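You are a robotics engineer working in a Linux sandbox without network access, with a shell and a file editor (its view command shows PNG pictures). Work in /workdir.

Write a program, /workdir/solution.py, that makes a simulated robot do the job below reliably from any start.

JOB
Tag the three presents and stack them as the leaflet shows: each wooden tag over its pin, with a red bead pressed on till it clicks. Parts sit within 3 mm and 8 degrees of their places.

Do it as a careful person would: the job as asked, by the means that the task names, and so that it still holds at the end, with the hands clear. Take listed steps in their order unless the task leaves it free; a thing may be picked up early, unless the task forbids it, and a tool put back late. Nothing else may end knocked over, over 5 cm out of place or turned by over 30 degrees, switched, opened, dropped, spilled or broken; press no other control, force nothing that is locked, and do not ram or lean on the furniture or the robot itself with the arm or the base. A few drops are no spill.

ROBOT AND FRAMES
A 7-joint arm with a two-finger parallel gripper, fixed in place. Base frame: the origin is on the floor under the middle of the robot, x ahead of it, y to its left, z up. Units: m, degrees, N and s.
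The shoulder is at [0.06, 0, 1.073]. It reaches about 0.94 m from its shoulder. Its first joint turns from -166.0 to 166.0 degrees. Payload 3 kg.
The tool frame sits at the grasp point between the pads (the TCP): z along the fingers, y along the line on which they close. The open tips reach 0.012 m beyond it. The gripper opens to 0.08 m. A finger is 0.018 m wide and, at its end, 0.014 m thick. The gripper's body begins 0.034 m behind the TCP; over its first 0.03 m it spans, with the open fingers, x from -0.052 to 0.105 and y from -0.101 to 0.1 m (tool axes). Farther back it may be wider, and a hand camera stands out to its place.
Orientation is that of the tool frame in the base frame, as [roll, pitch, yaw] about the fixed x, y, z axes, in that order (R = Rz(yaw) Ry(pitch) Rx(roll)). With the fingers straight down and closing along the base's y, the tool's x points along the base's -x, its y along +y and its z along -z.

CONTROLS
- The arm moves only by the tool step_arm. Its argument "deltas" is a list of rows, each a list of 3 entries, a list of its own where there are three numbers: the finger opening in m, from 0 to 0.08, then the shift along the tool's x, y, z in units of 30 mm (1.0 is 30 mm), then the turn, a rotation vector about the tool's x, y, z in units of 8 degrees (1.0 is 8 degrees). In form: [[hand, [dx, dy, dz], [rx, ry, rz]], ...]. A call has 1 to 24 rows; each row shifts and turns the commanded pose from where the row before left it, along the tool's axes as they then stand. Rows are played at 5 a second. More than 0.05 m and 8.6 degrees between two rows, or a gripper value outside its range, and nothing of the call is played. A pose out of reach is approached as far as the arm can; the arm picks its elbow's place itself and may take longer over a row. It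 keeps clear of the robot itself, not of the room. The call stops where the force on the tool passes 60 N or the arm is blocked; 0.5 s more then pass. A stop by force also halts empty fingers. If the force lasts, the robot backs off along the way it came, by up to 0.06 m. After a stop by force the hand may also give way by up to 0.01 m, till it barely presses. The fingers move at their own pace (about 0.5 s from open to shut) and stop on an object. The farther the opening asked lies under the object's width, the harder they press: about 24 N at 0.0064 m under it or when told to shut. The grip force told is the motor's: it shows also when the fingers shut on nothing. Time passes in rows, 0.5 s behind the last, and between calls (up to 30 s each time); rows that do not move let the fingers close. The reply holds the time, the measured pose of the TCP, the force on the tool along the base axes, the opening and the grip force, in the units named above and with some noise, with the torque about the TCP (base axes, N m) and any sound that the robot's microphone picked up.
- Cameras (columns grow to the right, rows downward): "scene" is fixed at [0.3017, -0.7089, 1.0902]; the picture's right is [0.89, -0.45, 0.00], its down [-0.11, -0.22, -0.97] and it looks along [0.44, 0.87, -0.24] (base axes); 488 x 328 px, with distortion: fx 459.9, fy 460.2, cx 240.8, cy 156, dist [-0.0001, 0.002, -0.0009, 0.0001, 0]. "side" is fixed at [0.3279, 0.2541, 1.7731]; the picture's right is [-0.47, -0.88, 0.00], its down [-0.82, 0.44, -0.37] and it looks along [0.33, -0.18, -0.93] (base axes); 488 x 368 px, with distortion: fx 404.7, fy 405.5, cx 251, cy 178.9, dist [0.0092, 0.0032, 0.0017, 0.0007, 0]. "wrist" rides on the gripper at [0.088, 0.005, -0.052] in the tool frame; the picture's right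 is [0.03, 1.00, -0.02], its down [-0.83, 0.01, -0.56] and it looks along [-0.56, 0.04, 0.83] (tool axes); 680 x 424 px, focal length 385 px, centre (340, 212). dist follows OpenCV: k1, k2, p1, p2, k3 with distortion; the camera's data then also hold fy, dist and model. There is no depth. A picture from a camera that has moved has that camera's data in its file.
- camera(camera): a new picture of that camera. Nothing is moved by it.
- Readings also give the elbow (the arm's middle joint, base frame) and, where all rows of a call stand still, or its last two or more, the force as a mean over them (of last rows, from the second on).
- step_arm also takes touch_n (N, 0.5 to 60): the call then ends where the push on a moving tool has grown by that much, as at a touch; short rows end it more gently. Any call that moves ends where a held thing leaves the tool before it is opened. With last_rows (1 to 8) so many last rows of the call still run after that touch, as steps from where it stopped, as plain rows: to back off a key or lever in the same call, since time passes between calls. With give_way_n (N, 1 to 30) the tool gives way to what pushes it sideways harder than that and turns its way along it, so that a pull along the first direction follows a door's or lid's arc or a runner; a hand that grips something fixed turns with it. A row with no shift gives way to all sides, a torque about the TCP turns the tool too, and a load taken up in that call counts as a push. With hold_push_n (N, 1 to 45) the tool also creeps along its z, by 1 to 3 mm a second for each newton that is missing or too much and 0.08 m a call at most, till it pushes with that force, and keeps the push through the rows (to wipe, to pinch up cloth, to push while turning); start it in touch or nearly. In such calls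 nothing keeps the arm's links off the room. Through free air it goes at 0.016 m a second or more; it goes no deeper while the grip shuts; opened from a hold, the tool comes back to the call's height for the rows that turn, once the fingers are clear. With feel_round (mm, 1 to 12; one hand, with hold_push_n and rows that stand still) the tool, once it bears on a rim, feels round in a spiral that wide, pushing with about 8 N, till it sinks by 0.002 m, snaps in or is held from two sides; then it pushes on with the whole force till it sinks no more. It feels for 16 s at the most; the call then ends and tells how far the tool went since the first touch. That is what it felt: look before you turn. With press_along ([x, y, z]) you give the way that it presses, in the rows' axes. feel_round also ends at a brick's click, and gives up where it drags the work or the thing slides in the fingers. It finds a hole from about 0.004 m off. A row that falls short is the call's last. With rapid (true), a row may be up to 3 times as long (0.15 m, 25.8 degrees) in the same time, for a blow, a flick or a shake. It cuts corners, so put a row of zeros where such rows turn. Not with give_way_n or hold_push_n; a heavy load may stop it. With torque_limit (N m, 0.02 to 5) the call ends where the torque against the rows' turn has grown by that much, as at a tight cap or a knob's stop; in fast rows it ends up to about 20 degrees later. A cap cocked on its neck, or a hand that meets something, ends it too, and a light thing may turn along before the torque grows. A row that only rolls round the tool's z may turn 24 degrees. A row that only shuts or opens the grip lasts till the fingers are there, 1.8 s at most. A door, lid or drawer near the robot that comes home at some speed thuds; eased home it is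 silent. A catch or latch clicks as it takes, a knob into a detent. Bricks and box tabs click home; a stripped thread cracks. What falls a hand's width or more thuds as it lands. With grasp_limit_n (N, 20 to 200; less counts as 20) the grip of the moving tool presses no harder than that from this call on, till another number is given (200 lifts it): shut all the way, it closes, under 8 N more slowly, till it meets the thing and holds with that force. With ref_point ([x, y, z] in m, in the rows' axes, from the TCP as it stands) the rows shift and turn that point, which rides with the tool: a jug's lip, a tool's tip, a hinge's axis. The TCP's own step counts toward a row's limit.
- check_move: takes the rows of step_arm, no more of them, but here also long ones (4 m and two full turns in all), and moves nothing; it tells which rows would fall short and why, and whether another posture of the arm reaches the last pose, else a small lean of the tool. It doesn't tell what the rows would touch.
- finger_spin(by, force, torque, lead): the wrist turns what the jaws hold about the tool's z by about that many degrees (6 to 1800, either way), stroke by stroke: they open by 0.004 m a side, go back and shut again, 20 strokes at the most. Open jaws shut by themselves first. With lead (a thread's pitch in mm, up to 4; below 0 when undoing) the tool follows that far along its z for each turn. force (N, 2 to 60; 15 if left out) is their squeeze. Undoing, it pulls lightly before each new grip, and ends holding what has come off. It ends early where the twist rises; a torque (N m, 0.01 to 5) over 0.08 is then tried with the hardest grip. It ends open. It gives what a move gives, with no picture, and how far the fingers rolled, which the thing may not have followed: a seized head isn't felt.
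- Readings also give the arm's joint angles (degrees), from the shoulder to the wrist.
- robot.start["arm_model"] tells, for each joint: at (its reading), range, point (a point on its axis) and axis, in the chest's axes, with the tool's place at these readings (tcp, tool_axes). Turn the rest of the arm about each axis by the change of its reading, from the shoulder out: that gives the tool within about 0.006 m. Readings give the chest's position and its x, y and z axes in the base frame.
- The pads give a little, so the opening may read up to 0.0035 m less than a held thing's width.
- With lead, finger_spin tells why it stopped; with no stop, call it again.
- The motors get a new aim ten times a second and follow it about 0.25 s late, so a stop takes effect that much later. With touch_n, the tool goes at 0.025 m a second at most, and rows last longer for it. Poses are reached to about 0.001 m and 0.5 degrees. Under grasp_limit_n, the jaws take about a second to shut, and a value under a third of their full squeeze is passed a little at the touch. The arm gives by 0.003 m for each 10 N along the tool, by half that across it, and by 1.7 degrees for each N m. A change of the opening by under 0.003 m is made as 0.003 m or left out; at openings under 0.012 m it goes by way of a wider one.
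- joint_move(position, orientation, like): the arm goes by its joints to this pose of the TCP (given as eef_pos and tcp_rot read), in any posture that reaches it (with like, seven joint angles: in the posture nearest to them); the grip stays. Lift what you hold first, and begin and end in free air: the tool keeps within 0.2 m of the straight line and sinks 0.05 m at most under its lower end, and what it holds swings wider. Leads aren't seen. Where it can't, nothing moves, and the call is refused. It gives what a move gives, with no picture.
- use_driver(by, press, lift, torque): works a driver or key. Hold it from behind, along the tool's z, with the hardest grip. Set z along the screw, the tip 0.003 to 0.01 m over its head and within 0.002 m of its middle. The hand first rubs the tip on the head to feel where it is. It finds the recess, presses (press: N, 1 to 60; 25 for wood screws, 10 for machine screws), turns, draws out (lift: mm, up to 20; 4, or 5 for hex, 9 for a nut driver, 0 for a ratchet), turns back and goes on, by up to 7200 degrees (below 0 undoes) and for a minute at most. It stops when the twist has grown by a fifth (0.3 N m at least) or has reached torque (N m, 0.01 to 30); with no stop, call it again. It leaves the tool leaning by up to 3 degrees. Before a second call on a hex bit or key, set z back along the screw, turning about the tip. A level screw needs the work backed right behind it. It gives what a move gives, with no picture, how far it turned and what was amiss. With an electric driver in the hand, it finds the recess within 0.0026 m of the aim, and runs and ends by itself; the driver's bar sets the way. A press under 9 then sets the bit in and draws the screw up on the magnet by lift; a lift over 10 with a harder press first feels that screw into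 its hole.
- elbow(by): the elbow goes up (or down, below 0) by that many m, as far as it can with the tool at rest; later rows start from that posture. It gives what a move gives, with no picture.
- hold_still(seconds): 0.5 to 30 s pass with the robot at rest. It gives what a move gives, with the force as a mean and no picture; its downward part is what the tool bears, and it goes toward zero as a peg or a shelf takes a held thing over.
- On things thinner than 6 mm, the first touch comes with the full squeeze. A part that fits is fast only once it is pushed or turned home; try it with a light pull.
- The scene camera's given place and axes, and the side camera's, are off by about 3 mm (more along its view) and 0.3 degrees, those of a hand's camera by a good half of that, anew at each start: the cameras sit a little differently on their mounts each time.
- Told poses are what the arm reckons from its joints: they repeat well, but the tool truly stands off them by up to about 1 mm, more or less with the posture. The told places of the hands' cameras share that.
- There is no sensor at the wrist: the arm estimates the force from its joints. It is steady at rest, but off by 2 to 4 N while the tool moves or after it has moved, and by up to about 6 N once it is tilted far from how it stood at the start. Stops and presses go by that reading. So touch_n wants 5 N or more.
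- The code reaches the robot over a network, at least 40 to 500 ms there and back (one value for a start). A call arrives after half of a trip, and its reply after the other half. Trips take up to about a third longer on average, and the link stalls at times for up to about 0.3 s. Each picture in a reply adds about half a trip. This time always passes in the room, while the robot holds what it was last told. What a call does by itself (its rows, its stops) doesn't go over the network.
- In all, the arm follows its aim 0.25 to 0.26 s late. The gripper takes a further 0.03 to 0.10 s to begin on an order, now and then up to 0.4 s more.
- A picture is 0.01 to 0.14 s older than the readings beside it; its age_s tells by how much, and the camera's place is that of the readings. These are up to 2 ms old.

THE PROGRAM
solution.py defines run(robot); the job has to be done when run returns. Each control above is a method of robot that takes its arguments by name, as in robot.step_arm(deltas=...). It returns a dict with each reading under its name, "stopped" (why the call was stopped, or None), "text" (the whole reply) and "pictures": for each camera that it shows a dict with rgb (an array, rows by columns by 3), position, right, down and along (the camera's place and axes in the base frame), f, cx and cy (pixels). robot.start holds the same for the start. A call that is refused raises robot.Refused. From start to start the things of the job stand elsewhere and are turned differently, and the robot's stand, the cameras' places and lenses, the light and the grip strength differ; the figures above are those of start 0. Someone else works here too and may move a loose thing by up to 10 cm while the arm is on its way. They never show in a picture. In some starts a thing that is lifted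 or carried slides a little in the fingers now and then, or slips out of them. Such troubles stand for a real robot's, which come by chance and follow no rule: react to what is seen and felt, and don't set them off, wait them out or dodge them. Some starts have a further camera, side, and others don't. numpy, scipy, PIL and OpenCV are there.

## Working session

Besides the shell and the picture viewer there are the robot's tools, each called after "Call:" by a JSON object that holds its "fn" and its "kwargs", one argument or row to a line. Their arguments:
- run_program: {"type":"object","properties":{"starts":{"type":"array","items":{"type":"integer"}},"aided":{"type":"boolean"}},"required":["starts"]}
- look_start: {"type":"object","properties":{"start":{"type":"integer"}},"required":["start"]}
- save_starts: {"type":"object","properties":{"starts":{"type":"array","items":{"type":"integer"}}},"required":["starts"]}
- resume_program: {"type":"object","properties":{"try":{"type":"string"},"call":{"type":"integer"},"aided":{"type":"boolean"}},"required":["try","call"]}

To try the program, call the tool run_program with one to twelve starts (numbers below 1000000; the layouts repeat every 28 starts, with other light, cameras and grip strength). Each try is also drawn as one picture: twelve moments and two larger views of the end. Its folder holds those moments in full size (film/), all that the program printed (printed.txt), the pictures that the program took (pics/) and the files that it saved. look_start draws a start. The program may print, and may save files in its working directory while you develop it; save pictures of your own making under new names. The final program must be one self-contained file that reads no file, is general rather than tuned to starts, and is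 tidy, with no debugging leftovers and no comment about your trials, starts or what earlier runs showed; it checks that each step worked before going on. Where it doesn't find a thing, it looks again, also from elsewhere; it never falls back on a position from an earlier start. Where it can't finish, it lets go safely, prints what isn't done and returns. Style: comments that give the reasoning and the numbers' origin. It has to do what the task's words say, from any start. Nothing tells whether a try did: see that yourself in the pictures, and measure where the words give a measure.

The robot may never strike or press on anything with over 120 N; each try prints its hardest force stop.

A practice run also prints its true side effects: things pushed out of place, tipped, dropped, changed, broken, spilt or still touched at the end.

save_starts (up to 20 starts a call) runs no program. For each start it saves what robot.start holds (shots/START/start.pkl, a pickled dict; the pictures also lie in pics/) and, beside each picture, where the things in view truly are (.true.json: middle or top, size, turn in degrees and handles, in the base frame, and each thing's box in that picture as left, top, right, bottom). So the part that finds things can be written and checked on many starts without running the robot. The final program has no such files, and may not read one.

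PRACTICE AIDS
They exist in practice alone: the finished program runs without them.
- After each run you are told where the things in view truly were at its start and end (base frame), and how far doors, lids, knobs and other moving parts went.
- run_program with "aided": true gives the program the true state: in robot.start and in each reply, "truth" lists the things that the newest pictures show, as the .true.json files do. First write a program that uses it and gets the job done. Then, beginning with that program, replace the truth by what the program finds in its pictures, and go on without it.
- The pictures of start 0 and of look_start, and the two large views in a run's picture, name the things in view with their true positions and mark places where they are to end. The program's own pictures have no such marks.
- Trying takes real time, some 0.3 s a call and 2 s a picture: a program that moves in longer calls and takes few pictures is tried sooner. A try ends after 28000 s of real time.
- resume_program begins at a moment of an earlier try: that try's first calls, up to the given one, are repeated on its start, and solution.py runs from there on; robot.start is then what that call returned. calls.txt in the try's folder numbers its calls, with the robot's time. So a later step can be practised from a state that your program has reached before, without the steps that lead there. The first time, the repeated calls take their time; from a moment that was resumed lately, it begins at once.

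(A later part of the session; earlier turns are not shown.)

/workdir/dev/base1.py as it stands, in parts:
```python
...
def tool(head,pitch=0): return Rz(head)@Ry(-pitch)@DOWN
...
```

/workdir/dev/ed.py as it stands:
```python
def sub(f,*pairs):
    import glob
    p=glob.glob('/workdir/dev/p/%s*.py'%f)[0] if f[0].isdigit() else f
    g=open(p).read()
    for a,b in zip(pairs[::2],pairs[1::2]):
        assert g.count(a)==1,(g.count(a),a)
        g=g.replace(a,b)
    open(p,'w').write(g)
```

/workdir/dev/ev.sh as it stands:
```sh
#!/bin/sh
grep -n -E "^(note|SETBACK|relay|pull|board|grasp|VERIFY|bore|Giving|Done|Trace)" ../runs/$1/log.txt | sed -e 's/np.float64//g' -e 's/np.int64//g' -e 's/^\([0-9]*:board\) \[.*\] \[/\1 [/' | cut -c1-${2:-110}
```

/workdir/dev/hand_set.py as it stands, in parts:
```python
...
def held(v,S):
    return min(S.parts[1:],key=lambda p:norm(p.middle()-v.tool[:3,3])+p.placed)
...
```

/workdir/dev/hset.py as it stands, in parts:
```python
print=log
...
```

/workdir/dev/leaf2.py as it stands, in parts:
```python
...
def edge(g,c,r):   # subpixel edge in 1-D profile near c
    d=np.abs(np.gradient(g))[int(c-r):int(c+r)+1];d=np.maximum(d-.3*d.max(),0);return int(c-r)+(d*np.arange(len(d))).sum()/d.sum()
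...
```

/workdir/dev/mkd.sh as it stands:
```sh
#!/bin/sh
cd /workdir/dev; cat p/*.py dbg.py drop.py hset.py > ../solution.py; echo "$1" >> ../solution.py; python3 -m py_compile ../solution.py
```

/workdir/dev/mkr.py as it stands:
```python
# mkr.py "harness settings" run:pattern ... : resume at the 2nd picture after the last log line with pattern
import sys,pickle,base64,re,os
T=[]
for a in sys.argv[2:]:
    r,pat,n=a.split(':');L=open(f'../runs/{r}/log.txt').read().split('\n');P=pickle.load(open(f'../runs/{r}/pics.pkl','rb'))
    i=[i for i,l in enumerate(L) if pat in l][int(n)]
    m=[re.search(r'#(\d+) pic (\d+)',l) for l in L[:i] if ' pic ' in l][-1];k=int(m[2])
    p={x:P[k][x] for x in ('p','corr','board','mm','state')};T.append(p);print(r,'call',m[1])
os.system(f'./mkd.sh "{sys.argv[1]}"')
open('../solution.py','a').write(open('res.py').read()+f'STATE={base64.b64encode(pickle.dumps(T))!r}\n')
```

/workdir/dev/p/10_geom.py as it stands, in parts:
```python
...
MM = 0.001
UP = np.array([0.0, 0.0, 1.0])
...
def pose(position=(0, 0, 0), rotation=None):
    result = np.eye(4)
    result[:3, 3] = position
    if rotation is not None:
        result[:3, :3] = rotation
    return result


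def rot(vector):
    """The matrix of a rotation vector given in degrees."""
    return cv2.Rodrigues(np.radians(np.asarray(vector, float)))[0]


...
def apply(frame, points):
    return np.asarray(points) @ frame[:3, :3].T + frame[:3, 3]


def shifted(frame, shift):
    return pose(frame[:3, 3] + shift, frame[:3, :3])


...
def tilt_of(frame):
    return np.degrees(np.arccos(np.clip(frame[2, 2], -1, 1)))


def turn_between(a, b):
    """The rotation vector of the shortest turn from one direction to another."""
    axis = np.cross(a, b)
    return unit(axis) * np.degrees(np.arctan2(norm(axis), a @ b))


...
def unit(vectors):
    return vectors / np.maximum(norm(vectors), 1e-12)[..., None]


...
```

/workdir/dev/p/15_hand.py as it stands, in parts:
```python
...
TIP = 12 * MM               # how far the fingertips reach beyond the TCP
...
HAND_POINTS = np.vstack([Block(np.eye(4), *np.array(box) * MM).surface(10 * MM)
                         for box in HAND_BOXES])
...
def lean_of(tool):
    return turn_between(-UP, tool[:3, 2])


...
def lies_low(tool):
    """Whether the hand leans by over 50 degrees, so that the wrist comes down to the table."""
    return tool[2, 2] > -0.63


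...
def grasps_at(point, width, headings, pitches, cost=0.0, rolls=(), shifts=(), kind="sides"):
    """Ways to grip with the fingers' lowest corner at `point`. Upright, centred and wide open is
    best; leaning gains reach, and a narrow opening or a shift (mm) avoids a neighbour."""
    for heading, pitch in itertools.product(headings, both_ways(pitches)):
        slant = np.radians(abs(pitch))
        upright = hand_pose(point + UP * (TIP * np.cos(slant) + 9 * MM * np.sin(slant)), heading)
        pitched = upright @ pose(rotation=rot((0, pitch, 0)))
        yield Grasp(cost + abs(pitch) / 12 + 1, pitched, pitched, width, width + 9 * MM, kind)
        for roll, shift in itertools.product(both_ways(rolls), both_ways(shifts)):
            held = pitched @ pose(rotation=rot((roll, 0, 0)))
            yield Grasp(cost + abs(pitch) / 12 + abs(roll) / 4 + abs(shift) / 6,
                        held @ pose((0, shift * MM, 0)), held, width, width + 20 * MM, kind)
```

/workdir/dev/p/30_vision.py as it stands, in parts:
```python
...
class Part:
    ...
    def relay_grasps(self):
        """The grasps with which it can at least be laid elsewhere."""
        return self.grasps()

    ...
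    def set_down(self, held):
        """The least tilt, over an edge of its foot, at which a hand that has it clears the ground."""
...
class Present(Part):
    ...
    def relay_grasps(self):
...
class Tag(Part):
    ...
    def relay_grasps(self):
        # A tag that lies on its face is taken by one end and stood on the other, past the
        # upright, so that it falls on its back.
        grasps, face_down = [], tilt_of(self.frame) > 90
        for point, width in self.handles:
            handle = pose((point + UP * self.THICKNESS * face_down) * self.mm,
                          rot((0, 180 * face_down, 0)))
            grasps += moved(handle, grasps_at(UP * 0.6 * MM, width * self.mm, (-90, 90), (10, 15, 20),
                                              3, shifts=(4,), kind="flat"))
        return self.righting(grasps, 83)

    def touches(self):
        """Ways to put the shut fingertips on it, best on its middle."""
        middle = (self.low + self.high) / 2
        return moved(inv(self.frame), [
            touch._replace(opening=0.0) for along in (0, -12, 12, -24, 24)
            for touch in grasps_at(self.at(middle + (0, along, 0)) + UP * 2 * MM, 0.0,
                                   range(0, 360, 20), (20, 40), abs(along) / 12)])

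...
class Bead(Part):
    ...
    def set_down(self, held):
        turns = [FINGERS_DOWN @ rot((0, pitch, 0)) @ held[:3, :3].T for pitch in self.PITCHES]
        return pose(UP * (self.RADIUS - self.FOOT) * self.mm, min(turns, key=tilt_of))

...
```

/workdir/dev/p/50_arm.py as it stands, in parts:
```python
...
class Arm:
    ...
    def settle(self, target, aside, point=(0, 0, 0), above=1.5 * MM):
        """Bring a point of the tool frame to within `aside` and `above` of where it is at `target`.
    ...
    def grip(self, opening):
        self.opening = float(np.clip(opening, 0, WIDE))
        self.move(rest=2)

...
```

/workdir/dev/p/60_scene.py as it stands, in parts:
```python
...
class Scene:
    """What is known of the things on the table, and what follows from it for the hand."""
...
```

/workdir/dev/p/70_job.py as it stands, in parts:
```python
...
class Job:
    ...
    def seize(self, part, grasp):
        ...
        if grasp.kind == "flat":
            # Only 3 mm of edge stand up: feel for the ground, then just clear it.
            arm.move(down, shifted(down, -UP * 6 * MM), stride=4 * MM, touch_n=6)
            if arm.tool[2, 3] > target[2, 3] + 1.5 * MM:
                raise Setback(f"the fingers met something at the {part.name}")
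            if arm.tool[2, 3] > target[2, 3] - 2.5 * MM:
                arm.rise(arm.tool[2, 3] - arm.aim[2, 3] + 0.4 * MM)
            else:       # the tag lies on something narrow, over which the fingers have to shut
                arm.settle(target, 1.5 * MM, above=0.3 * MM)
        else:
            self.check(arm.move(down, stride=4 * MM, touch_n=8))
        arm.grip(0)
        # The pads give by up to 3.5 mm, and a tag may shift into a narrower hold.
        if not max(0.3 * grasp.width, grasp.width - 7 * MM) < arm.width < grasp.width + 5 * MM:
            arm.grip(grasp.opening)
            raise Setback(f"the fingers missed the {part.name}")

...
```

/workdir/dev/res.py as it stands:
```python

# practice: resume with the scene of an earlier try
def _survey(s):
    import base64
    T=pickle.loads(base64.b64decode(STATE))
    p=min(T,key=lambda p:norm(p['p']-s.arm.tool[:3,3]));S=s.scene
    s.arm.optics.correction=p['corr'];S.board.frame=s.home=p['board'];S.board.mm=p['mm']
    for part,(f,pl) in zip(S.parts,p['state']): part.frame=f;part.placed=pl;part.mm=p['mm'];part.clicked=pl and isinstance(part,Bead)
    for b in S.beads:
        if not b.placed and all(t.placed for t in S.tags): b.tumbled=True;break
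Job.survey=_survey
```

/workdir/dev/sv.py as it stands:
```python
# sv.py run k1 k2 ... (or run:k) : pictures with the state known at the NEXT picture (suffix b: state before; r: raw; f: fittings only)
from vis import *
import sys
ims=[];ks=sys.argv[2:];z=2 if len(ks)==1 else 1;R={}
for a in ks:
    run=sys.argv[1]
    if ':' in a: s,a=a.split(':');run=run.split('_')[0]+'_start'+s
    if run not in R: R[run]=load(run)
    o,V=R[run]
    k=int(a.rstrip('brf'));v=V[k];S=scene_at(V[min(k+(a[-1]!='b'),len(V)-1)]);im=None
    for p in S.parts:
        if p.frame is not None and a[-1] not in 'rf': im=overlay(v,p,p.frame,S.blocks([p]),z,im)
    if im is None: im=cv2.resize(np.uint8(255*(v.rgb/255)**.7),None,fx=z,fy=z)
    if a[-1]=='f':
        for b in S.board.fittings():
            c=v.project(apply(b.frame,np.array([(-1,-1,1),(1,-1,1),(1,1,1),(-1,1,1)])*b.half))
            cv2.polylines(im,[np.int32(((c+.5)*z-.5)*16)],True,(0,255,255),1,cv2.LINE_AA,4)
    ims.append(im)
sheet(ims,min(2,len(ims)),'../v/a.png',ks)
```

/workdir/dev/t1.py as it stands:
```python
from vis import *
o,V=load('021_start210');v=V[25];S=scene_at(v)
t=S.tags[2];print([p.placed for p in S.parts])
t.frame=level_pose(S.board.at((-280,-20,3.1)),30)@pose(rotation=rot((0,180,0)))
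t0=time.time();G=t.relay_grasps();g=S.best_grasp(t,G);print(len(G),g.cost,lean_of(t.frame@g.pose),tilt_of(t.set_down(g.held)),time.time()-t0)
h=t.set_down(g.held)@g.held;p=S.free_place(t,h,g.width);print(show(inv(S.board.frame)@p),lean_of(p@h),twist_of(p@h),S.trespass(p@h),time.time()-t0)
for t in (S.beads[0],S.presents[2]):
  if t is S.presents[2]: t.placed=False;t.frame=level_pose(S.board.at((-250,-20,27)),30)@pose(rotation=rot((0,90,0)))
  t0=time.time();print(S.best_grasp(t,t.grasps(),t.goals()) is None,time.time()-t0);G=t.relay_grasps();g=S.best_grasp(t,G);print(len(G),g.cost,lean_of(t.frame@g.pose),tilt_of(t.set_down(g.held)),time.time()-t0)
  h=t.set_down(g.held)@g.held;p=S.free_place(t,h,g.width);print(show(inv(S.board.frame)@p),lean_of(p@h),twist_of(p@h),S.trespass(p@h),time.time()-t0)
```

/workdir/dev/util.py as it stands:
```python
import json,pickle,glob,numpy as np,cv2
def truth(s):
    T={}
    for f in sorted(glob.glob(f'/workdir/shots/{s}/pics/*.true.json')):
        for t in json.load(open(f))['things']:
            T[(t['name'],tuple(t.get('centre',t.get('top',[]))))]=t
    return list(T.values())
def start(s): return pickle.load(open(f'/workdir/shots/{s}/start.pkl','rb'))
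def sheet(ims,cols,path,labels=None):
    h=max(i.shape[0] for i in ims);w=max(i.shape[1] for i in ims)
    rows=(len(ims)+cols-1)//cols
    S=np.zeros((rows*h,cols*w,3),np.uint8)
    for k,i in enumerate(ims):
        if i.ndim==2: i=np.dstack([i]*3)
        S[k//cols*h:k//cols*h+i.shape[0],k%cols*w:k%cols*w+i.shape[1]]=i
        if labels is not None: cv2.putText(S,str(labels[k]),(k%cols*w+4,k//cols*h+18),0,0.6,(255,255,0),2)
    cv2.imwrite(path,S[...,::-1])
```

```bash
cd /workdir/dev && ./ev.sh 030_start216 100 | head -30; grep "TRUTH candy" ../runs/030_start216/log.txt | head -12
```

```text
20:grasp candy cane tag None
21:relay candy cane tag None tilt 180.0
22:note slide [  60.   -103.92    0.  ] [ 0. -0.  0.]
42:board [591.6 446.  751.8] yaw -53.7 tilt 0.0
75:grasp candy cane tag None
76:relay candy cane tag None tilt 180.0
77:note slide [25.  0.  0.] [-0.  0.  0.]
90:board [592.  445.6 751.8] yaw -53.7 tilt 0.0
112:grasp candy cane tag None
113:relay candy cane tag 14.8f y-12 sh0 L[-165    0] tw-99 tilt 180.0
123:SETBACK the fingers missed the candy cane tag
134:board [591.8 445.8 751.8] yaw -53.7 tilt 0.0
167:grasp candy cane tag None
168:relay candy cane tag 14.6f y-12 sh0 L[-165    0] tw-92 tilt 180.0
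179:SETBACK the fingers missed the candy cane tag
188:board [591.9 445.9 751.8] yaw -53.7 tilt 0.0
216:grasp candy cane tag None
217:relay candy cane tag 14.6f y-12 sh0 L[-165    0] tw-95 tilt 180.0
228:SETBACK the fingers missed the candy cane tag
237:board [592.2 445.7 751.8] yaw -53.7 tilt 0.0
265:grasp candy cane tag None
266:relay candy cane tag 14.6f y-12 sh0 L[-165    0] tw-95 tilt 180.0
277:note STUCK the fingers missed the candy cane tag
      TRUTH candy cane tag (0.709, 0.302, 0.753) -169.0 180
      TRUTH candy cane tag (0.734, 0.222, 0.753) -170.0 180
      TRUTH candy cane tag (0.755, 0.222, 0.753) -169.0 180
      TRUTH candy cane tag (0.759, 0.22, 0.753) -163.0 180
      TRUTH candy cane tag (0.759, 0.217, 0.753) -166.0 180
      TRUTH candy cane tag (0.761, 0.215, 0.753) -166.0 180
```

```bash
cd /workdir/dev && f=../runs/030_start216/log.txt; sed -n "168,179p" $f | sed -e 's/q \[[^]]*\] *//' -e 's/\[\[.*//' | cut -c1-120; k=$(sed -n "168,179p" $f | grep " pic " | awk '{print $3}'); python3 sv.py 030_start216 ${k}r ${k}
```

```text
relay candy cane tag 14.6f y-12 sh0 L[-165    0] tw-92 tilt 180.0
   #66 705.9 step_ n=16  [750.1 237.9 794.7] F [0.1, -1.0, 0.4] w 47.8 
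   #67 707.1 elbow n=0 {'by': 0.2} [749.7 237.8 794.8] F [0.6, -0.1, 1.2] w 47.8 {'out of reach, approached as far as th
   #68 pic 21
candy cane tag is 1.0 548.0 [749.4 249.6 751.1] yaw 131.3 tilt 180.0
   #69 708.8 step_ n=4  [749.2 237.9 795.5] F [0.6, -0.7, 2.2] w 47.8 
settle 0 [-0.16 -0.21  0.15]
   #70 711.5 step_ n=10 {'touch_n': 6} [749.2 238.3 765.7] F [-0.9, -1.2, 3.4] w 47.6 stopped in row 10: the force on th
   #71 712.3 step_ n=1  [749.1 238.3 765.7] F [-0.1, -1.0, 2.8] w 47.8 
   #72 713.9 step_ n=2  [749.2 238.9 768.3] F [0.6, -1.25, 5.32] w 0.0 
   #73 715.5 step_ n=2  [748.9 238.9 768.5] F [1.33, -0.85, 0.6] w 47.8 
SETBACK the fingers missed the candy cane tag
```

View /workdir/v/a.png

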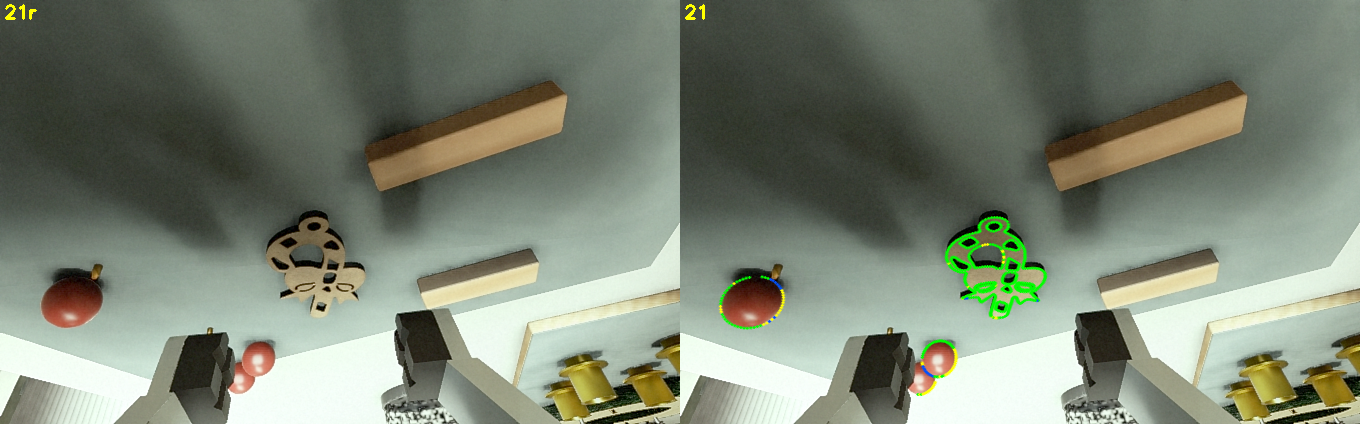

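```bash
cd /workdir/dev && python3 - <<'EOF'
from ed import sub
sub('15','''        pitched = upright @ pose(rotation=rot((0, pitch, 0)))
''','''        # Only near their lowest corner do leaning tips catch a flat thing's edge.
        ahead = -np.sign(pitch) * (6 * MM - TIP * slant) if kind == "flat" else 0
        pitched = upright @ pose((ahead, 0, 0), rot((0, pitch, 0)))
''')
sub('30',"(-90, 90), (10, 15, 20),","(-90, 90), (10, 15),")
from vis import *
for g in grasps_at(np.zeros(3),.02,(0,),(15,),kind='flat'):
    c=apply(g.pose,np.array([(-9,0,12),(9,0,12)])*MM);print(c[c[:,2].argmin()]*1e3)
EOF
python3 mkr.py "WHICH=();SHARE=(0.3,.9);SEED=1;KEEP=True" "023_start216:relay candy:0"
```

```text
[-8.45  0.   -0.  ]
[-8.45  0.   -0.  ]
[9. 0. 0.]
[9. 0. 0.]
[ 8.45  0.   -0.  ]
[ 8.45  0.   -0.  ]
023_start216 call 321
```

Call:
{"fn": "resume_program", "kwargs": {
  "try": "023_start216",
  "call": 321,
  "aided": true
}}

```text
start 216: the program ran to its end; ended at 1226 s after 375 calls; force stops 5, the hardest at 96 N; side effects: none; picture: runs/031_start216/film.png
truly, at the start (base frame, m): big brown present middle [0.643, 0.505, 0.779], turned -83.0 degrees; slim green present middle [0.437, 0.816, 0.776], turned -135.0 degrees; starry present middle [0.396, 0.682, 0.779], turned 91.0 degrees; reindeer tag middle [0.823, 0.229, 0.761], turned -44.0 degrees; nutcracker tag middle [0.774, 0.298, 0.761], turned -39.0 degrees; candy cane tag middle [0.731, 0.347, 0.761], turned -48.0 degrees; red bead middle [0.734, 0.121, 0.759], turned -41.0 degrees; red bead middle [0.74, 0.151, 0.759], turned -12.0 degrees; red bead middle [0.672, 0.207, 0.759], turned -20.0 degrees
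truly, at the end (base frame, m): big brown present middle [0.591, 0.458, 0.779], turned -77.0 degrees; slim green present middle [0.593, 0.455, 0.821], turned -77.0 degrees; starry present middle [0.61, 0.375, 0.821], turned -77.0 degrees; reindeer tag middle [0.579, 0.53, 0.795], turned -77.0 degrees; nutcracker tag middle [0.597, 0.456, 0.838], turned -77.0 degrees; candy cane tag middle [0.787, 0.213, 0.753], turned -138.0 degrees; red bead middle [0.74, 0.117, 0.759], turned -41.0 degrees; red bead middle [0.746, 0.147, 0.759], turned -11.0 degrees; red bead middle [0.678, 0.204, 0.759], turned -19.0 degrees; brass candle cup middle [0.993, 0.116, 0.766], turned -55.0 degrees; pen pot middle [0.911, 0.011, 0.792], turned 9.0 degrees; tagging board middle [0.596, 0.448, 0.751], turned -53.0 degrees; brass candle cup middle [1.051, 0.155, 0.766], turned -55.0 degrees; brass candle cup middle [1.041, 0.047, 0.766], turned -55.0 degrees; beeswax candle middle [1.104, 0.259, 0.794], turned -55.0 degrees; tagging leaflet middle [0.887, 0.567, 0.876], turned -59.0 degrees
```

```bash
cd /workdir/dev && ./ev.sh 031_start216 100 | grep -v ":board" | head -30; grep "TRUTH candy" ../runs/031_start216/log.txt | head -12
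```

```text
20:grasp candy cane tag None
21:relay candy cane tag None tilt 180.0
22:note slide [  60.   -103.92    0.  ] [ 0.  0. -0.]
75:grasp candy cane tag None
76:relay candy cane tag None tilt 180.0
77:note slide [25.  0.  0.] [-0. -0.  0.]
117:grasp candy cane tag None
118:relay candy cane tag 14.5f y-8 sh0 L[-170    0] tw-101 tilt 180.0
128:SETBACK the fingers missed the candy cane tag
167:grasp candy cane tag None
168:relay candy cane tag 14.5f y-8 sh0 L[-170    0] tw-101 tilt 180.0
178:SETBACK the fingers missed the candy cane tag
217:grasp candy cane tag None
218:relay candy cane tag 14.5f y-8 sh0 L[-170    0] tw-101 tilt 180.0
228:SETBACK the fingers missed the candy cane tag
269:grasp candy cane tag None
270:relay candy cane tag 14.3f y-8 sh0 L[-170    0] tw-96 tilt 180.0
281:SETBACK the candy cane tag slipped out of the fingers
328:grasp candy cane tag None
329:relay candy cane tag 14.2f y-8 sh0 L[-170    0] tw-87 tilt 180.0
339:SETBACK the candy cane tag slipped out of the fingers
385:grasp candy cane tag None
386:relay candy cane tag 14.2f y-8 sh0 L[-170    0] tw-83 tilt 180.0
396:SETBACK the fingers missed the candy cane tag
435:grasp candy cane tag None
436:relay candy cane tag 14.2f y-8 sh0 L[-170    0] tw-83 tilt 180.0
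447:SETBACK the candy cane tag slipped out of the fingers
493:grasp candy cane tag None
494:relay candy cane tag 14.1f y-8 sh0 L[-170    0] tw-68 tilt 180.0
504:SETBACK the fingers missed the candy cane tag
      TRUTH candy cane tag (0.709, 0.302, 0.753) -169.0 180
      TRUTH candy cane tag (0.734, 0.222, 0.753) -171.0 180
      TRUTH candy cane tag (0.745, 0.223, 0.753) -171.0 180
      TRUTH candy cane tag (0.747, 0.219, 0.753) -171.0 180
      TRUTH candy cane tag (0.747, 0.217, 0.753) -170.0 180
      TRUTH candy cane tag (0.748, 0.216, 0.753) -167.0 180
      TRUTH candy cane tag (0.751, 0.214, 0.753) -158.0 180
      TRUTH candy cane tag (0.751, 0.21, 0.753) -154.0 180
      TRUTH candy cane tag (0.752, 0.208, 0.753) -154.0 180
      TRUTH candy cane tag (0.758, 0.206, 0.753) -140.0 180
      TRUTH candy cane tag (0.76, 0.203, 0.753) -141.0 180
      TRUTH candy cane tag (0.775, 0.203, 0.753) -142.0 180
```

```bash
cd /workdir/dev && f=../runs/031_start216/log.txt; grep -n "stopped in row" $f | grep -v "changed by as much" | cut -c1-220; n=$(grep -n "stopped in row" $f | grep -v "changed by as much" | grep -v "left the" | head -1 | cut -d: -f1); sed -n "$((n-6)),$((n+3))p" $f | cut -c1-130
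```

```text
126:   #50 673.5 step_ n=2  [738.5 245.4 767.7] F [-4.27, -1.84, 14.02] w 0.0 q [33, 57, -15, 78, 5, 48, 102] stopped in row 1: the force on the tool passed its limit at 77 N (the readings are from after the stop); the c
279:   #120 788.5 step_ n=2  [739.6 238.6 765.7] F [-2.97, -1.5, 10.31] w 26.3 q [36, 57, -19, 80, 8, 47, 96] stopped in row 1: the force on the tool passed its limit at 61 N (the readings are from after the stop); the c
337:   #147 835.9 step_ n=2  [738.5 234.1 765.7] F [-2.1, -0.62, 8.96] w 26.6 q [33, 56, -15, 82, 4, 44, 89] stopped in row 1: the force on the tool passed its limit at 60 N (the readings are from after the stop); the c 
445:   #196 917.9 step_ n=2  [738.9 226.8 766.4] F [-3.73, -0.91, 12.16] w 26.2 q [32, 54, -15, 84, 3, 42, 85] stopped in row 1: the force on the tool passed its limit at 96 N (the readings are from after the stop); the 
636:   #280 1068.4 step_ n=2  [759.  230.5 766.5] F [-4.3, -1.28, 10.4] w 26.0 q [31, 57, -15, 80, 4, 41, 72] stopped in row 1: the force on the tool passed its limit at 73 N (the readings are from after the stop); the c
   #46 pic 14
candy cane tag is 0.995 548.0 [740.4 253.2 751. ] yaw 157.1 tilt 180.0
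   #47 669.3 step_ n=4  [737.5 245.3 795.1] F [0.0, -1.0, 1.2] w 46.8 q [34, 54, -16, 80, 4, 50, 102]  
settle 0 [ 0.34 -0.03 -0.12]
   #48 671.9 step_ n=10 {'touch_n': 6} [737.7 245.2 765.1] F [0.5, -1.3, 3.0] w 46.8 q [33, 57, -15, 78, 5, 48, 102] stopped in ro
   #49 672.7 step_ n=1  [737.8 245.2 765.1] F [1.1, -1.3, 2.8] w 46.8 q [33, 57, -15, 78, 5, 48, 102]  
   #50 673.5 step_ n=2  [738.5 245.4 767.7] F [-4.27, -1.84, 14.02] w 0.0 q [33, 57, -15, 78, 5, 48, 102] stopped in row 1: the fo
   #51 675.3 step_ n=2  [738.5 245.3 767.9] F [0.55, -1.49, 1.18] w 47.8 q [33, 57, -15, 78, 5, 48, 102]  {'stops so far': '1, the
SETBACK the fingers missed the candy cane tag
   #52 676.3 step_ n=2  [737.2 244.9 785.1] F [1.3, -0.5, 1.2] w 47.8 q [34, 55, -16, 80, 5, 49, 102]  {'stops so far': '1, the ha
```

```bash
cd /workdir/dev && python3 - <<'EOF'
from ed import sub
sub('15',"ahead = -np.sign","ahead = np.sign")
sub('70','''                arm.settle(target, 1.5 * MM, above=0.3 * MM)
''','''                arm.settle(target, 1.5 * MM, above=0.3 * MM)
            for spare in (3 * MM, -1 * MM):     # at speed, the tips would jump over so low an edge
                arm.grip(grasp.width + spare)
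''')
from vis import *
for t in Scene().tags:
    for p,w in t.handles:
        q=t.points[np.abs(t.points[:,1]-p[1])<9.5]
        print(t.name[:5],p[1],round(w,1),[ (q[m,1].min().round(),q[m,1].max().round()) for m in (q[:,0]<q[:,0].min()+.5,q[:,0]>q[:,0].max()-.5)].__repr__().replace('np.float64',''))
EOF
grep -l "passed its limit" ../runs/*/log.txt | tr '\n' ' '; grep -h "passed its limit" ../runs/0[12]*/log.txt ../runs/030*/log.txt | sed -e 's/q \[[^]]*\] *//' -e 's/stopped in row.*limit//' | cut -c1-110 | tail -12; python3 mkr.py "WHICH=();SHARE=(0.3,.9);SEED=1;KEEP=True" "023_start216:relay candy:0"
```

```text
reind -41.0 29.2 [((-43.0), (-37.0)), ((-45.0), (-39.0))]
reind -36.0 29.2 [((-43.0), (-37.0)), ((-45.0), (-39.0))]
reind -46.0 29.2 [((-43.0), (-37.0)), ((-45.0), (-39.0))]
nutcr -40.0 28.7 [((-43.0), (-31.0)), ((-46.0), (-31.0))]
nutcr -32.0 28.7 [((-32.0), (-28.0)), ((-41.0), (-28.0))]
nutcr -48.0 27.8 [((-52.0), (-39.0)), ((-51.0), (-39.0))]
nutcr -13.0 15.6 [((-20.0), (-5.0)), ((-20.0), (-5.0))]
candy -15.0 29.0 [((-24.0), (-14.0)), ((-21.0), (-13.0))]
candy -12.0 29.0 [((-21.0), (-14.0)), ((-21.0), (-13.0))]
../runs/014_start8/log.txt ../runs/017_start5/log.txt ../runs/031_start216/log.txt    #255 442.3 step_ n=2  [227.  528.9 812.4] F [1.0, -1.5, 1.7] w 51.1  at 60 N (the readings are from after t
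   #264 410.0 step_ n=3  [375.7 499.1 825.9] F [-0.27, -2.08, 54.73] w 0.0  at 60 N (the readings are from aft
023_start216 call 321
```

Call:
{"fn": "resume_program", "kwargs": {
  "try": "023_start216",
  "call": 321,
  "aided": true
}}

```text
start 216: the program ran to its end; ended at 576 s after 4 calls; force stops 0; side effects: none; picture: runs/032_start216/film.png
truly, at the start (base frame, m): big brown present middle [0.643, 0.505, 0.779], turned -83.0 degrees; slim green present middle [0.437, 0.816, 0.776], turned -135.0 degrees; starry present middle [0.396, 0.682, 0.779], turned 91.0 degrees; reindeer tag middle [0.823, 0.229, 0.761], turned -44.0 degrees; nutcracker tag middle [0.774, 0.298, 0.761], turned -39.0 degrees; candy cane tag middle [0.731, 0.347, 0.761], turned -48.0 degrees; red bead middle [0.734, 0.121, 0.759], turned -41.0 degrees; red bead middle [0.74, 0.151, 0.759], turned -12.0 degrees; red bead middle [0.672, 0.207, 0.759], turned -20.0 degrees
truly, at the end (base frame, m): big brown present middle [0.586, 0.462, 0.779], turned -77.0 degrees; slim green present middle [0.588, 0.459, 0.821], turned -77.0 degrees; starry present middle [0.605, 0.379, 0.821], turned -77.0 degrees; reindeer tag middle [0.575, 0.534, 0.795], turned -77.0 degrees; nutcracker tag middle [0.592, 0.46, 0.838], turned -77.0 degrees; candy cane tag middle [0.709, 0.302, 0.753], turned -169.0 degrees; red bead middle [0.734, 0.121, 0.759], turned -41.0 degrees; red bead middle [0.74, 0.151, 0.759], turned -12.0 degrees; red bead middle [0.672, 0.208, 0.759], turned -19.0 degrees; tagging board middle [0.591, 0.452, 0.751], turned -54.0 degrees; tagging leaflet middle [0.887, 0.567, 0.876], turned -59.0 degrees; brass candle cup middle [0.993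, 0.116, 0.766], turned -55.0 degrees; pen pot middle [0.911, 0.011, 0.792], turned 9.0 degrees; brass candle cup middle [1.051, 0.155, 0.766], turned -55.0 degrees; beeswax candle middle [1.104, 0.259, 0.794], turned -55.0 degrees; brass candle cup middle [1.041, 0.047, 0.766], turned -55.0 degrees
```

```bash
cd /workdir/dev && ./ev.sh 032_start216 100 | grep -v ":board\|None" | head -16; grep "TRUTH candy" ../runs/032_start216/log.txt | head -12
```

```text
22:Traceback (most recent call last):
      TRUTH candy cane tag (0.709, 0.302, 0.753) -169.0 180
```

```bash
cd /workdir/dev && tail -6 ../runs/032_start216/log.txt | cut -c1-160; python3 - <<'EOF'
from vis import *
for t in Scene().tags[::2]:
    t.frame=pose(rotation=rot((0,180,0)))
    t.righting=lambda g,m:g
    print(t.name,sorted({(round(g.held[1,3]*1e3),round(lean_of(g.held)[0]),round(g.held[1,0]),round(tilt_of(t.set_down(g.held)))) for g in t.relay_grasps() if tilt_of(t.set_down(g.held))<89}))
EOF
```

```text
  File "solution.py", line 1283, in free
    return self.best_grasp(tag, grasps, limit=min(grasp.cost for grasp in grasps) + 3)
                                              ~~~^^^^^^^^^^^^^^^^^^^^^^^^^^^^^^^^
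ValueError: min() iterable argument is empty

t 575.9 calls 4 pics 2 cpu 2
reindeer tag [(-41, 165, -1, 75), (-40, 170, -1, 80), (-37, 165, -1, 75), (-35, 170, -1, 80), (-32, 165, -1, 80), (-31, 170, -1, 85)]
candy cane tag [(-17, -165, 1, 85), (-15, -170, 1, 85), (-14, -165, 1, 85)]
```

```bash
cd /workdir/dev && python3 - <<'EOF'
from ed import sub
sub('30','''            clear = apply(tool, HAND_POINTS)[:, 2].min() > edge[2] + 3 * MM and tool[2, 2] < 0.05
            if clear and (lean >= 25 or not lies_low(tool)):    # from 25 degrees all falls upright
                break
        return tilt
''','''            drop = max(0, edge[2] + 3 * MM - apply(tool, HAND_POINTS)[:, 2].min())
            # A low hand is eased by 25 degrees, from which every part still falls upright.
            if (drop <= self.DROP and lean >= 25 and tool[2, 2] < 0.05) if lies_low(tool) else not drop:
                break
        return shifted(tilt, UP * drop)
''',
'''    OTHER_RESTS = []            # the turns''','''    DROP = 0                    # from how high it may be let go when it is turned over
    OTHER_RESTS = []            # the turns''',
'''    OTHER_RESTS = [(0, 180, 0)]
''','''    OTHER_RESTS, DROP = [(0, 180, 0)], 35 * MM
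''')
sub('60',"limit=min(grasp.cost for grasp in grasps) + 3)","limit=limit)",
'''        grasps, touches = tag.relay_grasps(), tag.touches()
''','''        grasps, touches = tag.relay_grasps(), tag.touches()
        limit = min((grasp.cost for grasp in grasps), default=0) + 3
''')
EOF
python3 t1.py | head -2; python3 mkr.py "WHICH=();SHARE=(0.3,.9);SEED=1;KEEP=True" "023_start216:relay candy:0"
```

```text
[False, True, True, False, False, False, False, False, False]
16 15.53547170140744 [-8.66 -5.    0.  ] 80.0 0.1552562713623047
023_start216 call 321
```

Call:
{"fn": "resume_program", "kwargs": {
  "try": "023_start216",
  "call": 321,
  "aided": true
}}

```text
start 216: the program ran to its end; ended at 953 s after 229 calls; force stops 0; side effects: none; picture: runs/033_start216/film.png
truly, at the start (base frame, m): big brown present middle [0.643, 0.505, 0.779], turned -83.0 degrees; slim green present middle [0.437, 0.816, 0.776], turned -135.0 degrees; starry present middle [0.396, 0.682, 0.779], turned 91.0 degrees; reindeer tag middle [0.823, 0.229, 0.761], turned -44.0 degrees; nutcracker tag middle [0.774, 0.298, 0.761], turned -39.0 degrees; candy cane tag middle [0.731, 0.347, 0.761], turned -48.0 degrees; red bead middle [0.734, 0.121, 0.759], turned -41.0 degrees; red bead middle [0.74, 0.151, 0.759], turned -12.0 degrees; red bead middle [0.672, 0.207, 0.759], turned -20.0 degrees
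truly, at the end (base frame, m): big brown present middle [0.59, 0.457, 0.779], turned -77.0 degrees; slim green present middle [0.591, 0.453, 0.821], turned -77.0 degrees; starry present middle [0.608, 0.373, 0.821], turned -77.0 degrees; reindeer tag middle [0.578, 0.528, 0.795], turned -77.0 degrees; nutcracker tag middle [0.595, 0.454, 0.838], turned -77.0 degrees; candy cane tag middle [0.612, 0.375, 0.838], turned -77.0 degrees; red bead middle [0.642, 0.381, 0.847], turned 69.0 degrees; red bead middle [0.631, 0.462, 0.847], turned -22.0 degrees; red bead middle [0.591, 0.532, 0.805], turned 0.0 degrees; tagging board middle [0.595, 0.447, 0.751], turned -54.0 degrees; tagging leaflet middle [0.887, 0.567, 0.876], turned -59.0 degrees
```

```bash
cd /workdir/dev && ./ev.sh 033_start216 100 | grep -v ":board\|None" | head -16; grep "TRUTH candy" ../runs/033_start216/log.txt | head -12
```

```text
22:note slide [ 45.   -77.94   0.  ] [ 0. -0.  0.]
77:relay candy cane tag 14.3f y-18 sh0 L[-165    0] tw-100 tilt 180.0
94:SETBACK there is no room on the board for the candy cane tag
140:relay candy cane tag 14.4f y-18 sh0 L[-165    0] tw-103 tilt 180.0
157:SETBACK there is no room on the board for the candy cane tag
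205:relay candy cane tag 14.6f y-18 sh0 L[-165    0] tw-108 tilt 180.0
222:note aside candy cane tag 75.0 [82.59 34.59 -0.  ] -129.621
244:grasp candy cane tag 4.7f y-15 sh0 L[0 0] tw68
294:VERIFY candy cane tag True [0.74 0.   0.38]
308:grasp red bead 0.0s y0 sh0 L[0 0] tw49
347:VERIFY red bead True [  0.34   1.41 119.79]
364:grasp red bead 0.2s y0 sh0 L[0 0] tw70
402:VERIFY red bead True [ 0.5   1.41 90.14]
421:grasp red bead 0.2s y0 sh0 L[0 0] tw-48
454:VERIFY red bead True [  0.03   1.41 149.83]
482:Done: the presents are stacked and tagged, and all three beads have clicked.
      TRUTH candy cane tag (0.709, 0.302, 0.753) -169.0 180
      TRUTH candy cane tag (0.734, 0.222, 0.753) -171.0 180
      TRUTH candy cane tag (0.734, 0.22, 0.773) -174.0 180
      TRUTH candy cane tag (0.734, 0.221, 0.753) -174.0 180
      TRUTH candy cane tag (0.733, 0.219, 0.773) -178.0 180
      TRUTH candy cane tag (0.733, 0.219, 0.753) -178.0 180
      TRUTH candy cane tag (0.733, 0.218, 0.774) 179.0 180
      TRUTH candy cane tag (0.361, 0.588, 0.753) -140.0 0
      TRUTH candy cane tag (0.361, 0.588, 0.773) -140.0 0
      TRUTH candy cane tag (0.613, 0.377, 0.856) -77.0 0
      TRUTH candy cane tag (0.613, 0.376, 0.839) -77.0 0
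      TRUTH candy cane tag (0.613, 0.376, 0.838) -77.0 0
```

```bash
cd /workdir/dev && python3 - <<'EOF'
from ed import sub
sub('30','''            turn = rot(-unit(lean_of(held)) * lean)
''','''            turn = rot(-unit(lean_of(held)) * lean)
            if lies_low(turn @ held[:3, :3]):       # the 20 cm wide palm then has to lie level
                jaws = turn @ held[:3, 1]
                turn = rot(turn_between(jaws, jaws * (1, 1, 0))) @ turn
''')
EOF
python3 t5.py | tail -3; ./mkd.sh "WHICH=range(1,6);SHARE=(0,.9);SEED=1;KEEP=True"
```

```text
Traceback (most recent call last):
  File "/workdir/dev/t5.py", line 9, in <module>
    R=find_bore(v,b,[])
      ^^^^^^^^^
NameError: name 'find_bore' is not defined
```

Call:
{"fn": "run_program", "kwargs": {
  "starts": [212,214,218,219,220,221],
  "aided": true
}}

```text
start 212: the program ran to its end; ended at 1199 s after 568 calls; force stops 0; side effects: none; picture: runs/034_start212/film.png
truly, at the start (base frame, m): big brown present middle [0.539, 0.458, 0.773], turned 31.0 degrees; slim green present middle [0.347, 0.68, 0.773], turned -61.0 degrees; starry present middle [0.32, 0.764, 0.773], turned -68.0 degrees; reindeer tag middle [0.76, 0.263, 0.754], turned 132.0 degrees; nutcracker tag middle [0.71, 0.33, 0.754], turned -61.0 degrees; candy cane tag middle [0.663, 0.388, 0.754], turned 111.0 degrees; red bead middle [0.633, 0.159, 0.753], turned 43.0 degrees; red bead middle [0.661, 0.197, 0.753], turned -46.0 degrees; red bead middle [0.715, 0.207, 0.753], turned -151.0 degrees
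truly, at the end (base frame, m): big brown present middle [0.497, 0.519, 0.773], turned 15.0 degrees; slim green present middle [0.5, 0.519, 0.817], turned 15.0 degrees; starry present middle [0.581, 0.542, 0.817], turned 15.0 degrees; reindeer tag middle [0.423, 0.504, 0.79], turned 14.0 degrees; nutcracker tag middle [0.499, 0.522, 0.834], turned 14.0 degrees; candy cane tag middle [0.58, 0.546, 0.834], turned 15.0 degrees; red bead middle [0.489, 0.56, 0.844], turned 136.0 degrees; red bead middle [0.419, 0.517, 0.8], turned -30.0 degrees; red bead middle [0.572, 0.577, 0.844], turned -134.0 degrees; tagging board middle [0.515, 0.489, 0.744], turned -54.0 degrees; tagging leaflet middle [0.73, 0.73, 0.869], turned -61.0 degrees

start 214: the program ran to its end; ended at 1017 s after 539 calls; force stops 0; side effects: none; picture: runs/034_start214/film.png
truly, at the start (base frame, m): big brown present middle [0.471, 0.478, 0.777], turned 38.0 degrees; slim green present middle [0.383, 0.708, 0.777], turned -63.0 degrees; starry present middle [0.254, 0.732, 0.777], turned -84.0 degrees; reindeer tag middle [0.721, 0.324, 0.759], turned -61.0 degrees; nutcracker tag middle [0.654, 0.383, 0.759], turned -66.0 degrees; candy cane tag middle [0.606, 0.433, 0.759], turned 132.0 degrees; red bead middle [0.623, 0.218, 0.758], turned -32.0 degrees; red bead middle [0.502, 0.314, 0.758], turned 80.0 degrees; red bead middle [0.655, 0.282, 0.758], turned -58.0 degrees; tagging board middle [0.454, 0.51, 0.75], turned -46.0 degrees
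truly, at the end (base frame, m): big brown present middle [0.411, 0.526, 0.777], turned 23.0 degrees; slim green present middle [0.414, 0.528, 0.819], turned 23.0 degrees; starry present middle [0.489, 0.559, 0.819], turned 22.0 degrees; reindeer tag middle [0.343, 0.502, 0.794], turned 22.0 degrees; nutcracker tag middle [0.412, 0.532, 0.836], turned 22.0 degrees; candy cane tag middle [0.488, 0.562, 0.836], turned 22.0 degrees; red bead middle [0.476, 0.591, 0.846], turned -13.0 degrees; red bead middle [0.337, 0.514, 0.804], turned 70.0 degrees; red bead middle [0.398, 0.566, 0.846], turned -38.0 degrees; tagging board middle [0.451, 0.517, 0.75], turned -45.0 degrees; tagging leaflet middle [0.661, 0.729, 0.874], turned -49.0 degrees

start 218: the program ran to its end; ended at 1360 s after 684 calls; force stops 2, the hardest at 133 N; side effects: none; picture: runs/034_start218/film.png
truly, at the start (base frame, m): big brown present middle [0.507, 0.428, 0.779], turned 25.0 degrees; slim green present middle [0.31, 0.544, 0.779], turned -63.0 degrees; starry present middle [0.253, 0.727, 0.776], turned -140.0 degrees; reindeer tag middle [0.78, 0.271, 0.761], turned 165.0 degrees; nutcracker tag middle [0.721, 0.318, 0.761], turned 153.0 degrees; candy cane tag middle [0.672, 0.371, 0.761], turned -44.0 degrees; red bead middle [0.596, 0.25, 0.76], turned 103.0 degrees; red bead middle [0.704, 0.1, 0.751], turned -19.0 degrees; red bead middle [0.665, 0.139, 0.76], turned -1.0 degrees; tagging board middle [0.511, 0.442, 0.752], turned -44.0 degrees
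truly, at the end (base frame, m): big brown present middle [0.451, 0.454, 0.779], turned 12.0 degrees; slim green present middle [0.455, 0.454, 0.821], turned 13.0 degrees; starry present middle [0.533, 0.47, 0.821], turned 12.0 degrees; reindeer tag middle [0.38, 0.443, 0.795], turned 12.0 degrees; nutcracker tag middle [0.454, 0.458, 0.838], turned 12.0 degrees; candy cane tag middle [0.532, 0.473, 0.838], turned 12.0 degrees; red bead middle [0.377, 0.455, 0.805], turned 90.0 degrees; red bead middle [0.526, 0.504, 0.847], turned 119.0 degrees; red bead middle [0.446, 0.494, 0.847], turned 17.0 degrees; tagging board middle [0.512, 0.443, 0.752], turned -44.0 degrees; tagging leaflet middle [0.709, 0.691, 0.876], turned -52.0 degrees

start 219: the program ran to its end; ended at 1005 s after 459 calls; force stops 0; side effects: none; picture: runs/034_start219/film.png
truly, at the start (base frame, m): big brown present middle [0.488, 0.386, 0.78], turned -94.0 degrees; slim green present middle [0.33, 0.464, 0.78], turned 24.0 degrees; starry present middle [0.431, 0.586, 0.78], turned -132.0 degrees; reindeer tag middle [0.839, 0.179, 0.762], turned -29.0 degrees; nutcracker tag middle [0.773, 0.235, 0.762], turned -34.0 degrees; candy cane tag middle [0.708, 0.282, 0.762], turned 139.0 degrees; red bead middle [0.661, 0.183, 0.76], turned -119.0 degrees; red bead middle [0.79, 0.107, 0.76], turned -76.0 degrees; red bead middle [0.761, 0.304, 0.76], turned 78.0 degrees; tagging board middle [0.544, 0.343, 0.752], turned -40.0 degrees
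truly, at the end (base frame, m): big brown present middle [0.489, 0.387, 0.78], turned -94.0 degrees; slim green present middle [0.489, 0.382, 0.824], turned -94.0 degrees; starry present middle [0.484, 0.298, 0.824], turned -94.0 degrees; reindeer tag middle [0.498, 0.461, 0.797], turned -94.0 degrees; nutcracker tag middle [0.493, 0.382, 0.841], turned -95.0 degrees; candy cane tag middle [0.488, 0.298, 0.841], turned -94.0 degrees; red bead middle [0.511, 0.461, 0.807], turned -78.0 degrees; red bead middle [0.519, 0.296, 0.851], turned -66.0 degrees; red bead middle [0.531, 0.379, 0.851], turned 89.0 degrees; tagging board middle [0.545, 0.343, 0.752], turned -39.0 degrees; spray bottle middle [0.844, 0.454, 0.879], turned 84.0 degrees; tagging leaflet middle [0.612, 0.694, 0.876], turned -43.0 degrees

start 220: the program ran to its end; ended at 771 s after 379 calls; force stops 0; side effects: none; picture: runs/034_start220/film.png
truly, at the start (base frame, m): big brown present middle [0.515, 0.439, 0.767], turned -96.0 degrees; slim green present middle [0.451, 0.63, 0.767], turned 138.0 degrees; starry present middle [0.31, 0.637, 0.767], turned -36.0 degrees; reindeer tag middle [0.816, 0.234, 0.749], turned 143.0 degrees; nutcracker tag middle [0.76, 0.297, 0.749], turned -54.0 degrees; candy cane tag middle [0.717, 0.345, 0.749], turned 115.0 degrees; red bead middle [0.652, 0.217, 0.748], turned 155.0 degrees; red bead middle [0.842, 0.172, 0.739], turned 25.0 degrees; red bead middle [0.804, 0.145, 0.739], turned 8.0 degrees; tumbler middle [0.833, 0.018, 0.778], turned 16.0 degrees
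truly, at the end (base frame, m): big brown present middle [0.515, 0.439, 0.767], turned -96.0 degrees; slim green present middle [0.516, 0.435, 0.81], turned -96.0 degrees; starry present middle [0.507, 0.355, 0.81], turned -96.0 degrees; reindeer tag middle [0.527, 0.511, 0.784], turned -96.0 degrees; nutcracker tag middle [0.521, 0.435, 0.827], turned -97.0 degrees; candy cane tag middle [0.705, 0.396, 0.742], turned 149.0 degrees; red bead middle [0.652, 0.217, 0.748], turned 155.0 degrees; red bead middle [0.842, 0.172, 0.739], turned 25.0 degrees; red bead middle [0.804, 0.145, 0.739], turned 8.0 degrees; tagging board middle [0.567, 0.439, 0.74], turned -50.0 degrees; tagging leaflet middle [0.764, 0.707, 0.864], turned -41.0 degrees; tumbler middle [0.833, 0.018, 0.778], turned 16.0 degrees; brass candle cup middle [1.005, 0.138, 0.756], turned -50.0 degrees; beeswax candle middle [1.106, 0.3, 0.785], turned -50.0 degrees; brass candle cup middle [1.061, 0.185, 0.756], turned -50.0 degrees

start 221: the program ran to its end; ended at 1174 s after 576 calls; force stops 0; side effects: none; picture: runs/034_start221/film.png
truly, at the start (base frame, m): big brown present middle [0.801, 0.129, 0.781], turned 8.0 degrees; slim green present middle [0.701, 0.428, 0.781], turned -67.0 degrees; starry present middle [0.8, 0.493, 0.779], turned -155.0 degrees; reindeer tag middle [0.833, -0.205, 0.762], turned 115.0 degrees; nutcracker tag middle [0.821, -0.124, 0.762], turned 91.0 degrees; candy cane tag middle [0.819, -0.048, 0.762], turned 103.0 degrees; red bead middle [0.722, -0.268, 0.752], turned -127.0 degrees; red bead middle [0.669, -0.099, 0.761], turned 68.0 degrees; red bead middle [0.677, -0.039, 0.761], turned -164.0 degrees
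truly, at the end (base frame, m): big brown present middle [0.721, 0.148, 0.781], turned 0.0 degrees; slim green present middle [0.725, 0.148, 0.824], turned 0.0 degrees; starry present middle [0.808, 0.148, 0.824], turned 1.0 degrees; reindeer tag middle [0.648, 0.151, 0.798], turned 0.0 degrees; nutcracker tag middle [0.725, 0.152, 0.841], turned 0.0 degrees; candy cane tag middle [0.807, 0.153, 0.841], turned 0.0 degrees; red bead middle [0.807, 0.184, 0.851], turned -116.0 degrees; red bead middle [0.725, 0.19, 0.851], turned 79.0 degrees; red bead middle [0.646, 0.165, 0.808], turned -154.0 degrees; tagging board middle [0.752, 0.108, 0.753], turned -87.0 degrees; tagging leaflet middle [1.054, 0.158, 0.877], turned -92.0 degrees
```

```bash
cd /workdir/dev && f=../runs/034_start218/log.txt; for n in $(grep -n "passed its limit" $f | cut -d: -f1); do head -$n $f | grep -E "^(grasp|relay)" | tail -1; head -$n $f | grep -E "TRUTH" | tail -1; sed -n "$((n-8)),$((n+2))p" $f | sed -e 's/q \[[^]]*\] *//' -e 's/stopped in row.*limit/LIMIT/' | cut -c1-115; echo; done; ./ev.sh 034_start220 100 | sed -n '/DROP candy/,$p' | grep -v ":board\|grasp.*None" | head -12;  grep "TRUTH candy" ../runs/034_start220/log.txt | tail -4
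```

```text
grasp candy cane tag 6.0f y-16 sh0 L[-10   0] tw57
      TRUTH candy cane tag (0.608, 0.404, 0.753) -178.0 0
   #424 pic 123
candy cane tag is 1.0 548.0 [608.5 372.4 755.6] yaw -177.5 tilt 0.0
   #425 861.8 step_ n=4  [603.7 387.8 796.5] F [0.2, 0.9, -1.4] w 46.7 
settle 0 [ 0.45 -0.51  0.17]
   #426 864.6 step_ n=10 {'touch_n': 6} [604.1 386.5 765.7] F [-0.2, 0.2, 0.4] w 46.7 stopped in row 10: the force 
   #427 865.5 step_ n=1  [604.2 386.6 765.7] F [-0.1, 0.3, -0.1] w 46.7 
   #428 866.8 step_ n=2  [603.8 387.4 766.2] F [0.6, 1.32, -0.98] w 29.8 
   #429 868.2 step_ n=2  [603.4 387.1 766.7] F [0.53, 1.54, 0.24] w 26.5 stopped in row 2: the held thing left the 
   #430 869.2 step_ n=2  [604.3 386.9 768.5] F [-5.53, -4.39, 19.54] w 10.0 LIMIT at 133 N (the readings are from a
   #431 870.8 step_ n=2  [604.5 387.3 768.2] F [0.22, 0.48, -1.07] w 47.0 {'stops so far': '1, the hardest at 133 N
SETBACK the fingers missed the candy cane tag

relay candy cane tag None tilt 0.0
      TRUTH starry present (0.533, 0.471, 0.821) 12.0 0
candy cane tag fit 1.0 522.0 [606.  386.8 755.8] yaw -179.4 tilt 0.2 True [[100, 73, 51], [32, 27, 22]]
candy cane tag is 1.0 522.0 [606.  386.8 756. ] yaw -179.5 tilt 0.0
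grasp candy cane tag None
relay candy cane tag None tilt 0.0
note slide [ -0. -25.   0.] [ 0.  0. -0.]
   #482 964.6 step_ n=21  [606.2 395.9 812.4] F [-0.2, 0.7, -0.8] w 0.0 {'stops so far': '1, the hardest at 133 N'}
   #483 966.6 step_ n=2 {'touch_n': 10} [606.3 395.8 783.7] F [-0.5, 0.2, 0.5] w 0.0 {'stops so far': '1, the harde
   #484 968.7 step_ n=8 {'touch_n': 5} [607.1 396.  767.4] F [1.4, 0.7, 0.9] w 0.0 stopped in row 7: the force on t
   #485 970.1 step_ n=7 {'hold_push_n': 5} [605.9 388.3 767.5] F [0.3, 0.1, 0.6] w 0.0 LIMIT at 60 N (the readings 
   #486 971.6 step_ n=3  [605.9 388.  796.9] F [-0.1, 0.3, -3.5] w 0.0 {'stops so far': '2, the hardest at 133 N'}
   #487 977.2 step_ n=24  [ 474.6  219.3 1139.8] F [0.38, 1.83, -1.67] w 80.0 {'stops so far': '2, the hardest at 1

597:note DROP candy cane tag 5 21
601:SETBACK the candy cane tag slipped out of the fingers
647:relay candy cane tag None tilt 0.0
648:note slide [30.   51.96  0.  ] [-0. -0.  0.]
683:relay candy cane tag None tilt 0.0
684:SETBACK the candy cane tag can't be gripped where it lies
721:relay candy cane tag None tilt 0.0
722:note slide [17.68 17.68  0.  ] [-0. -0.  0.]
762:relay candy cane tag None tilt 0.0
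763:SETBACK the candy cane tag can't be gripped where it lies
801:relay candy cane tag None tilt 0.0
802:SETBACK the candy cane tag can't be gripped where it lies
      TRUTH candy cane tag (0.719, 0.34, 0.769) 116.0 1
      TRUTH candy cane tag (0.676, 0.357, 0.742) 149.0 0
      TRUTH candy cane tag (0.694, 0.387, 0.742) 149.0 0
      TRUTH candy cane tag (0.705, 0.396, 0.742) 149.0 0
```

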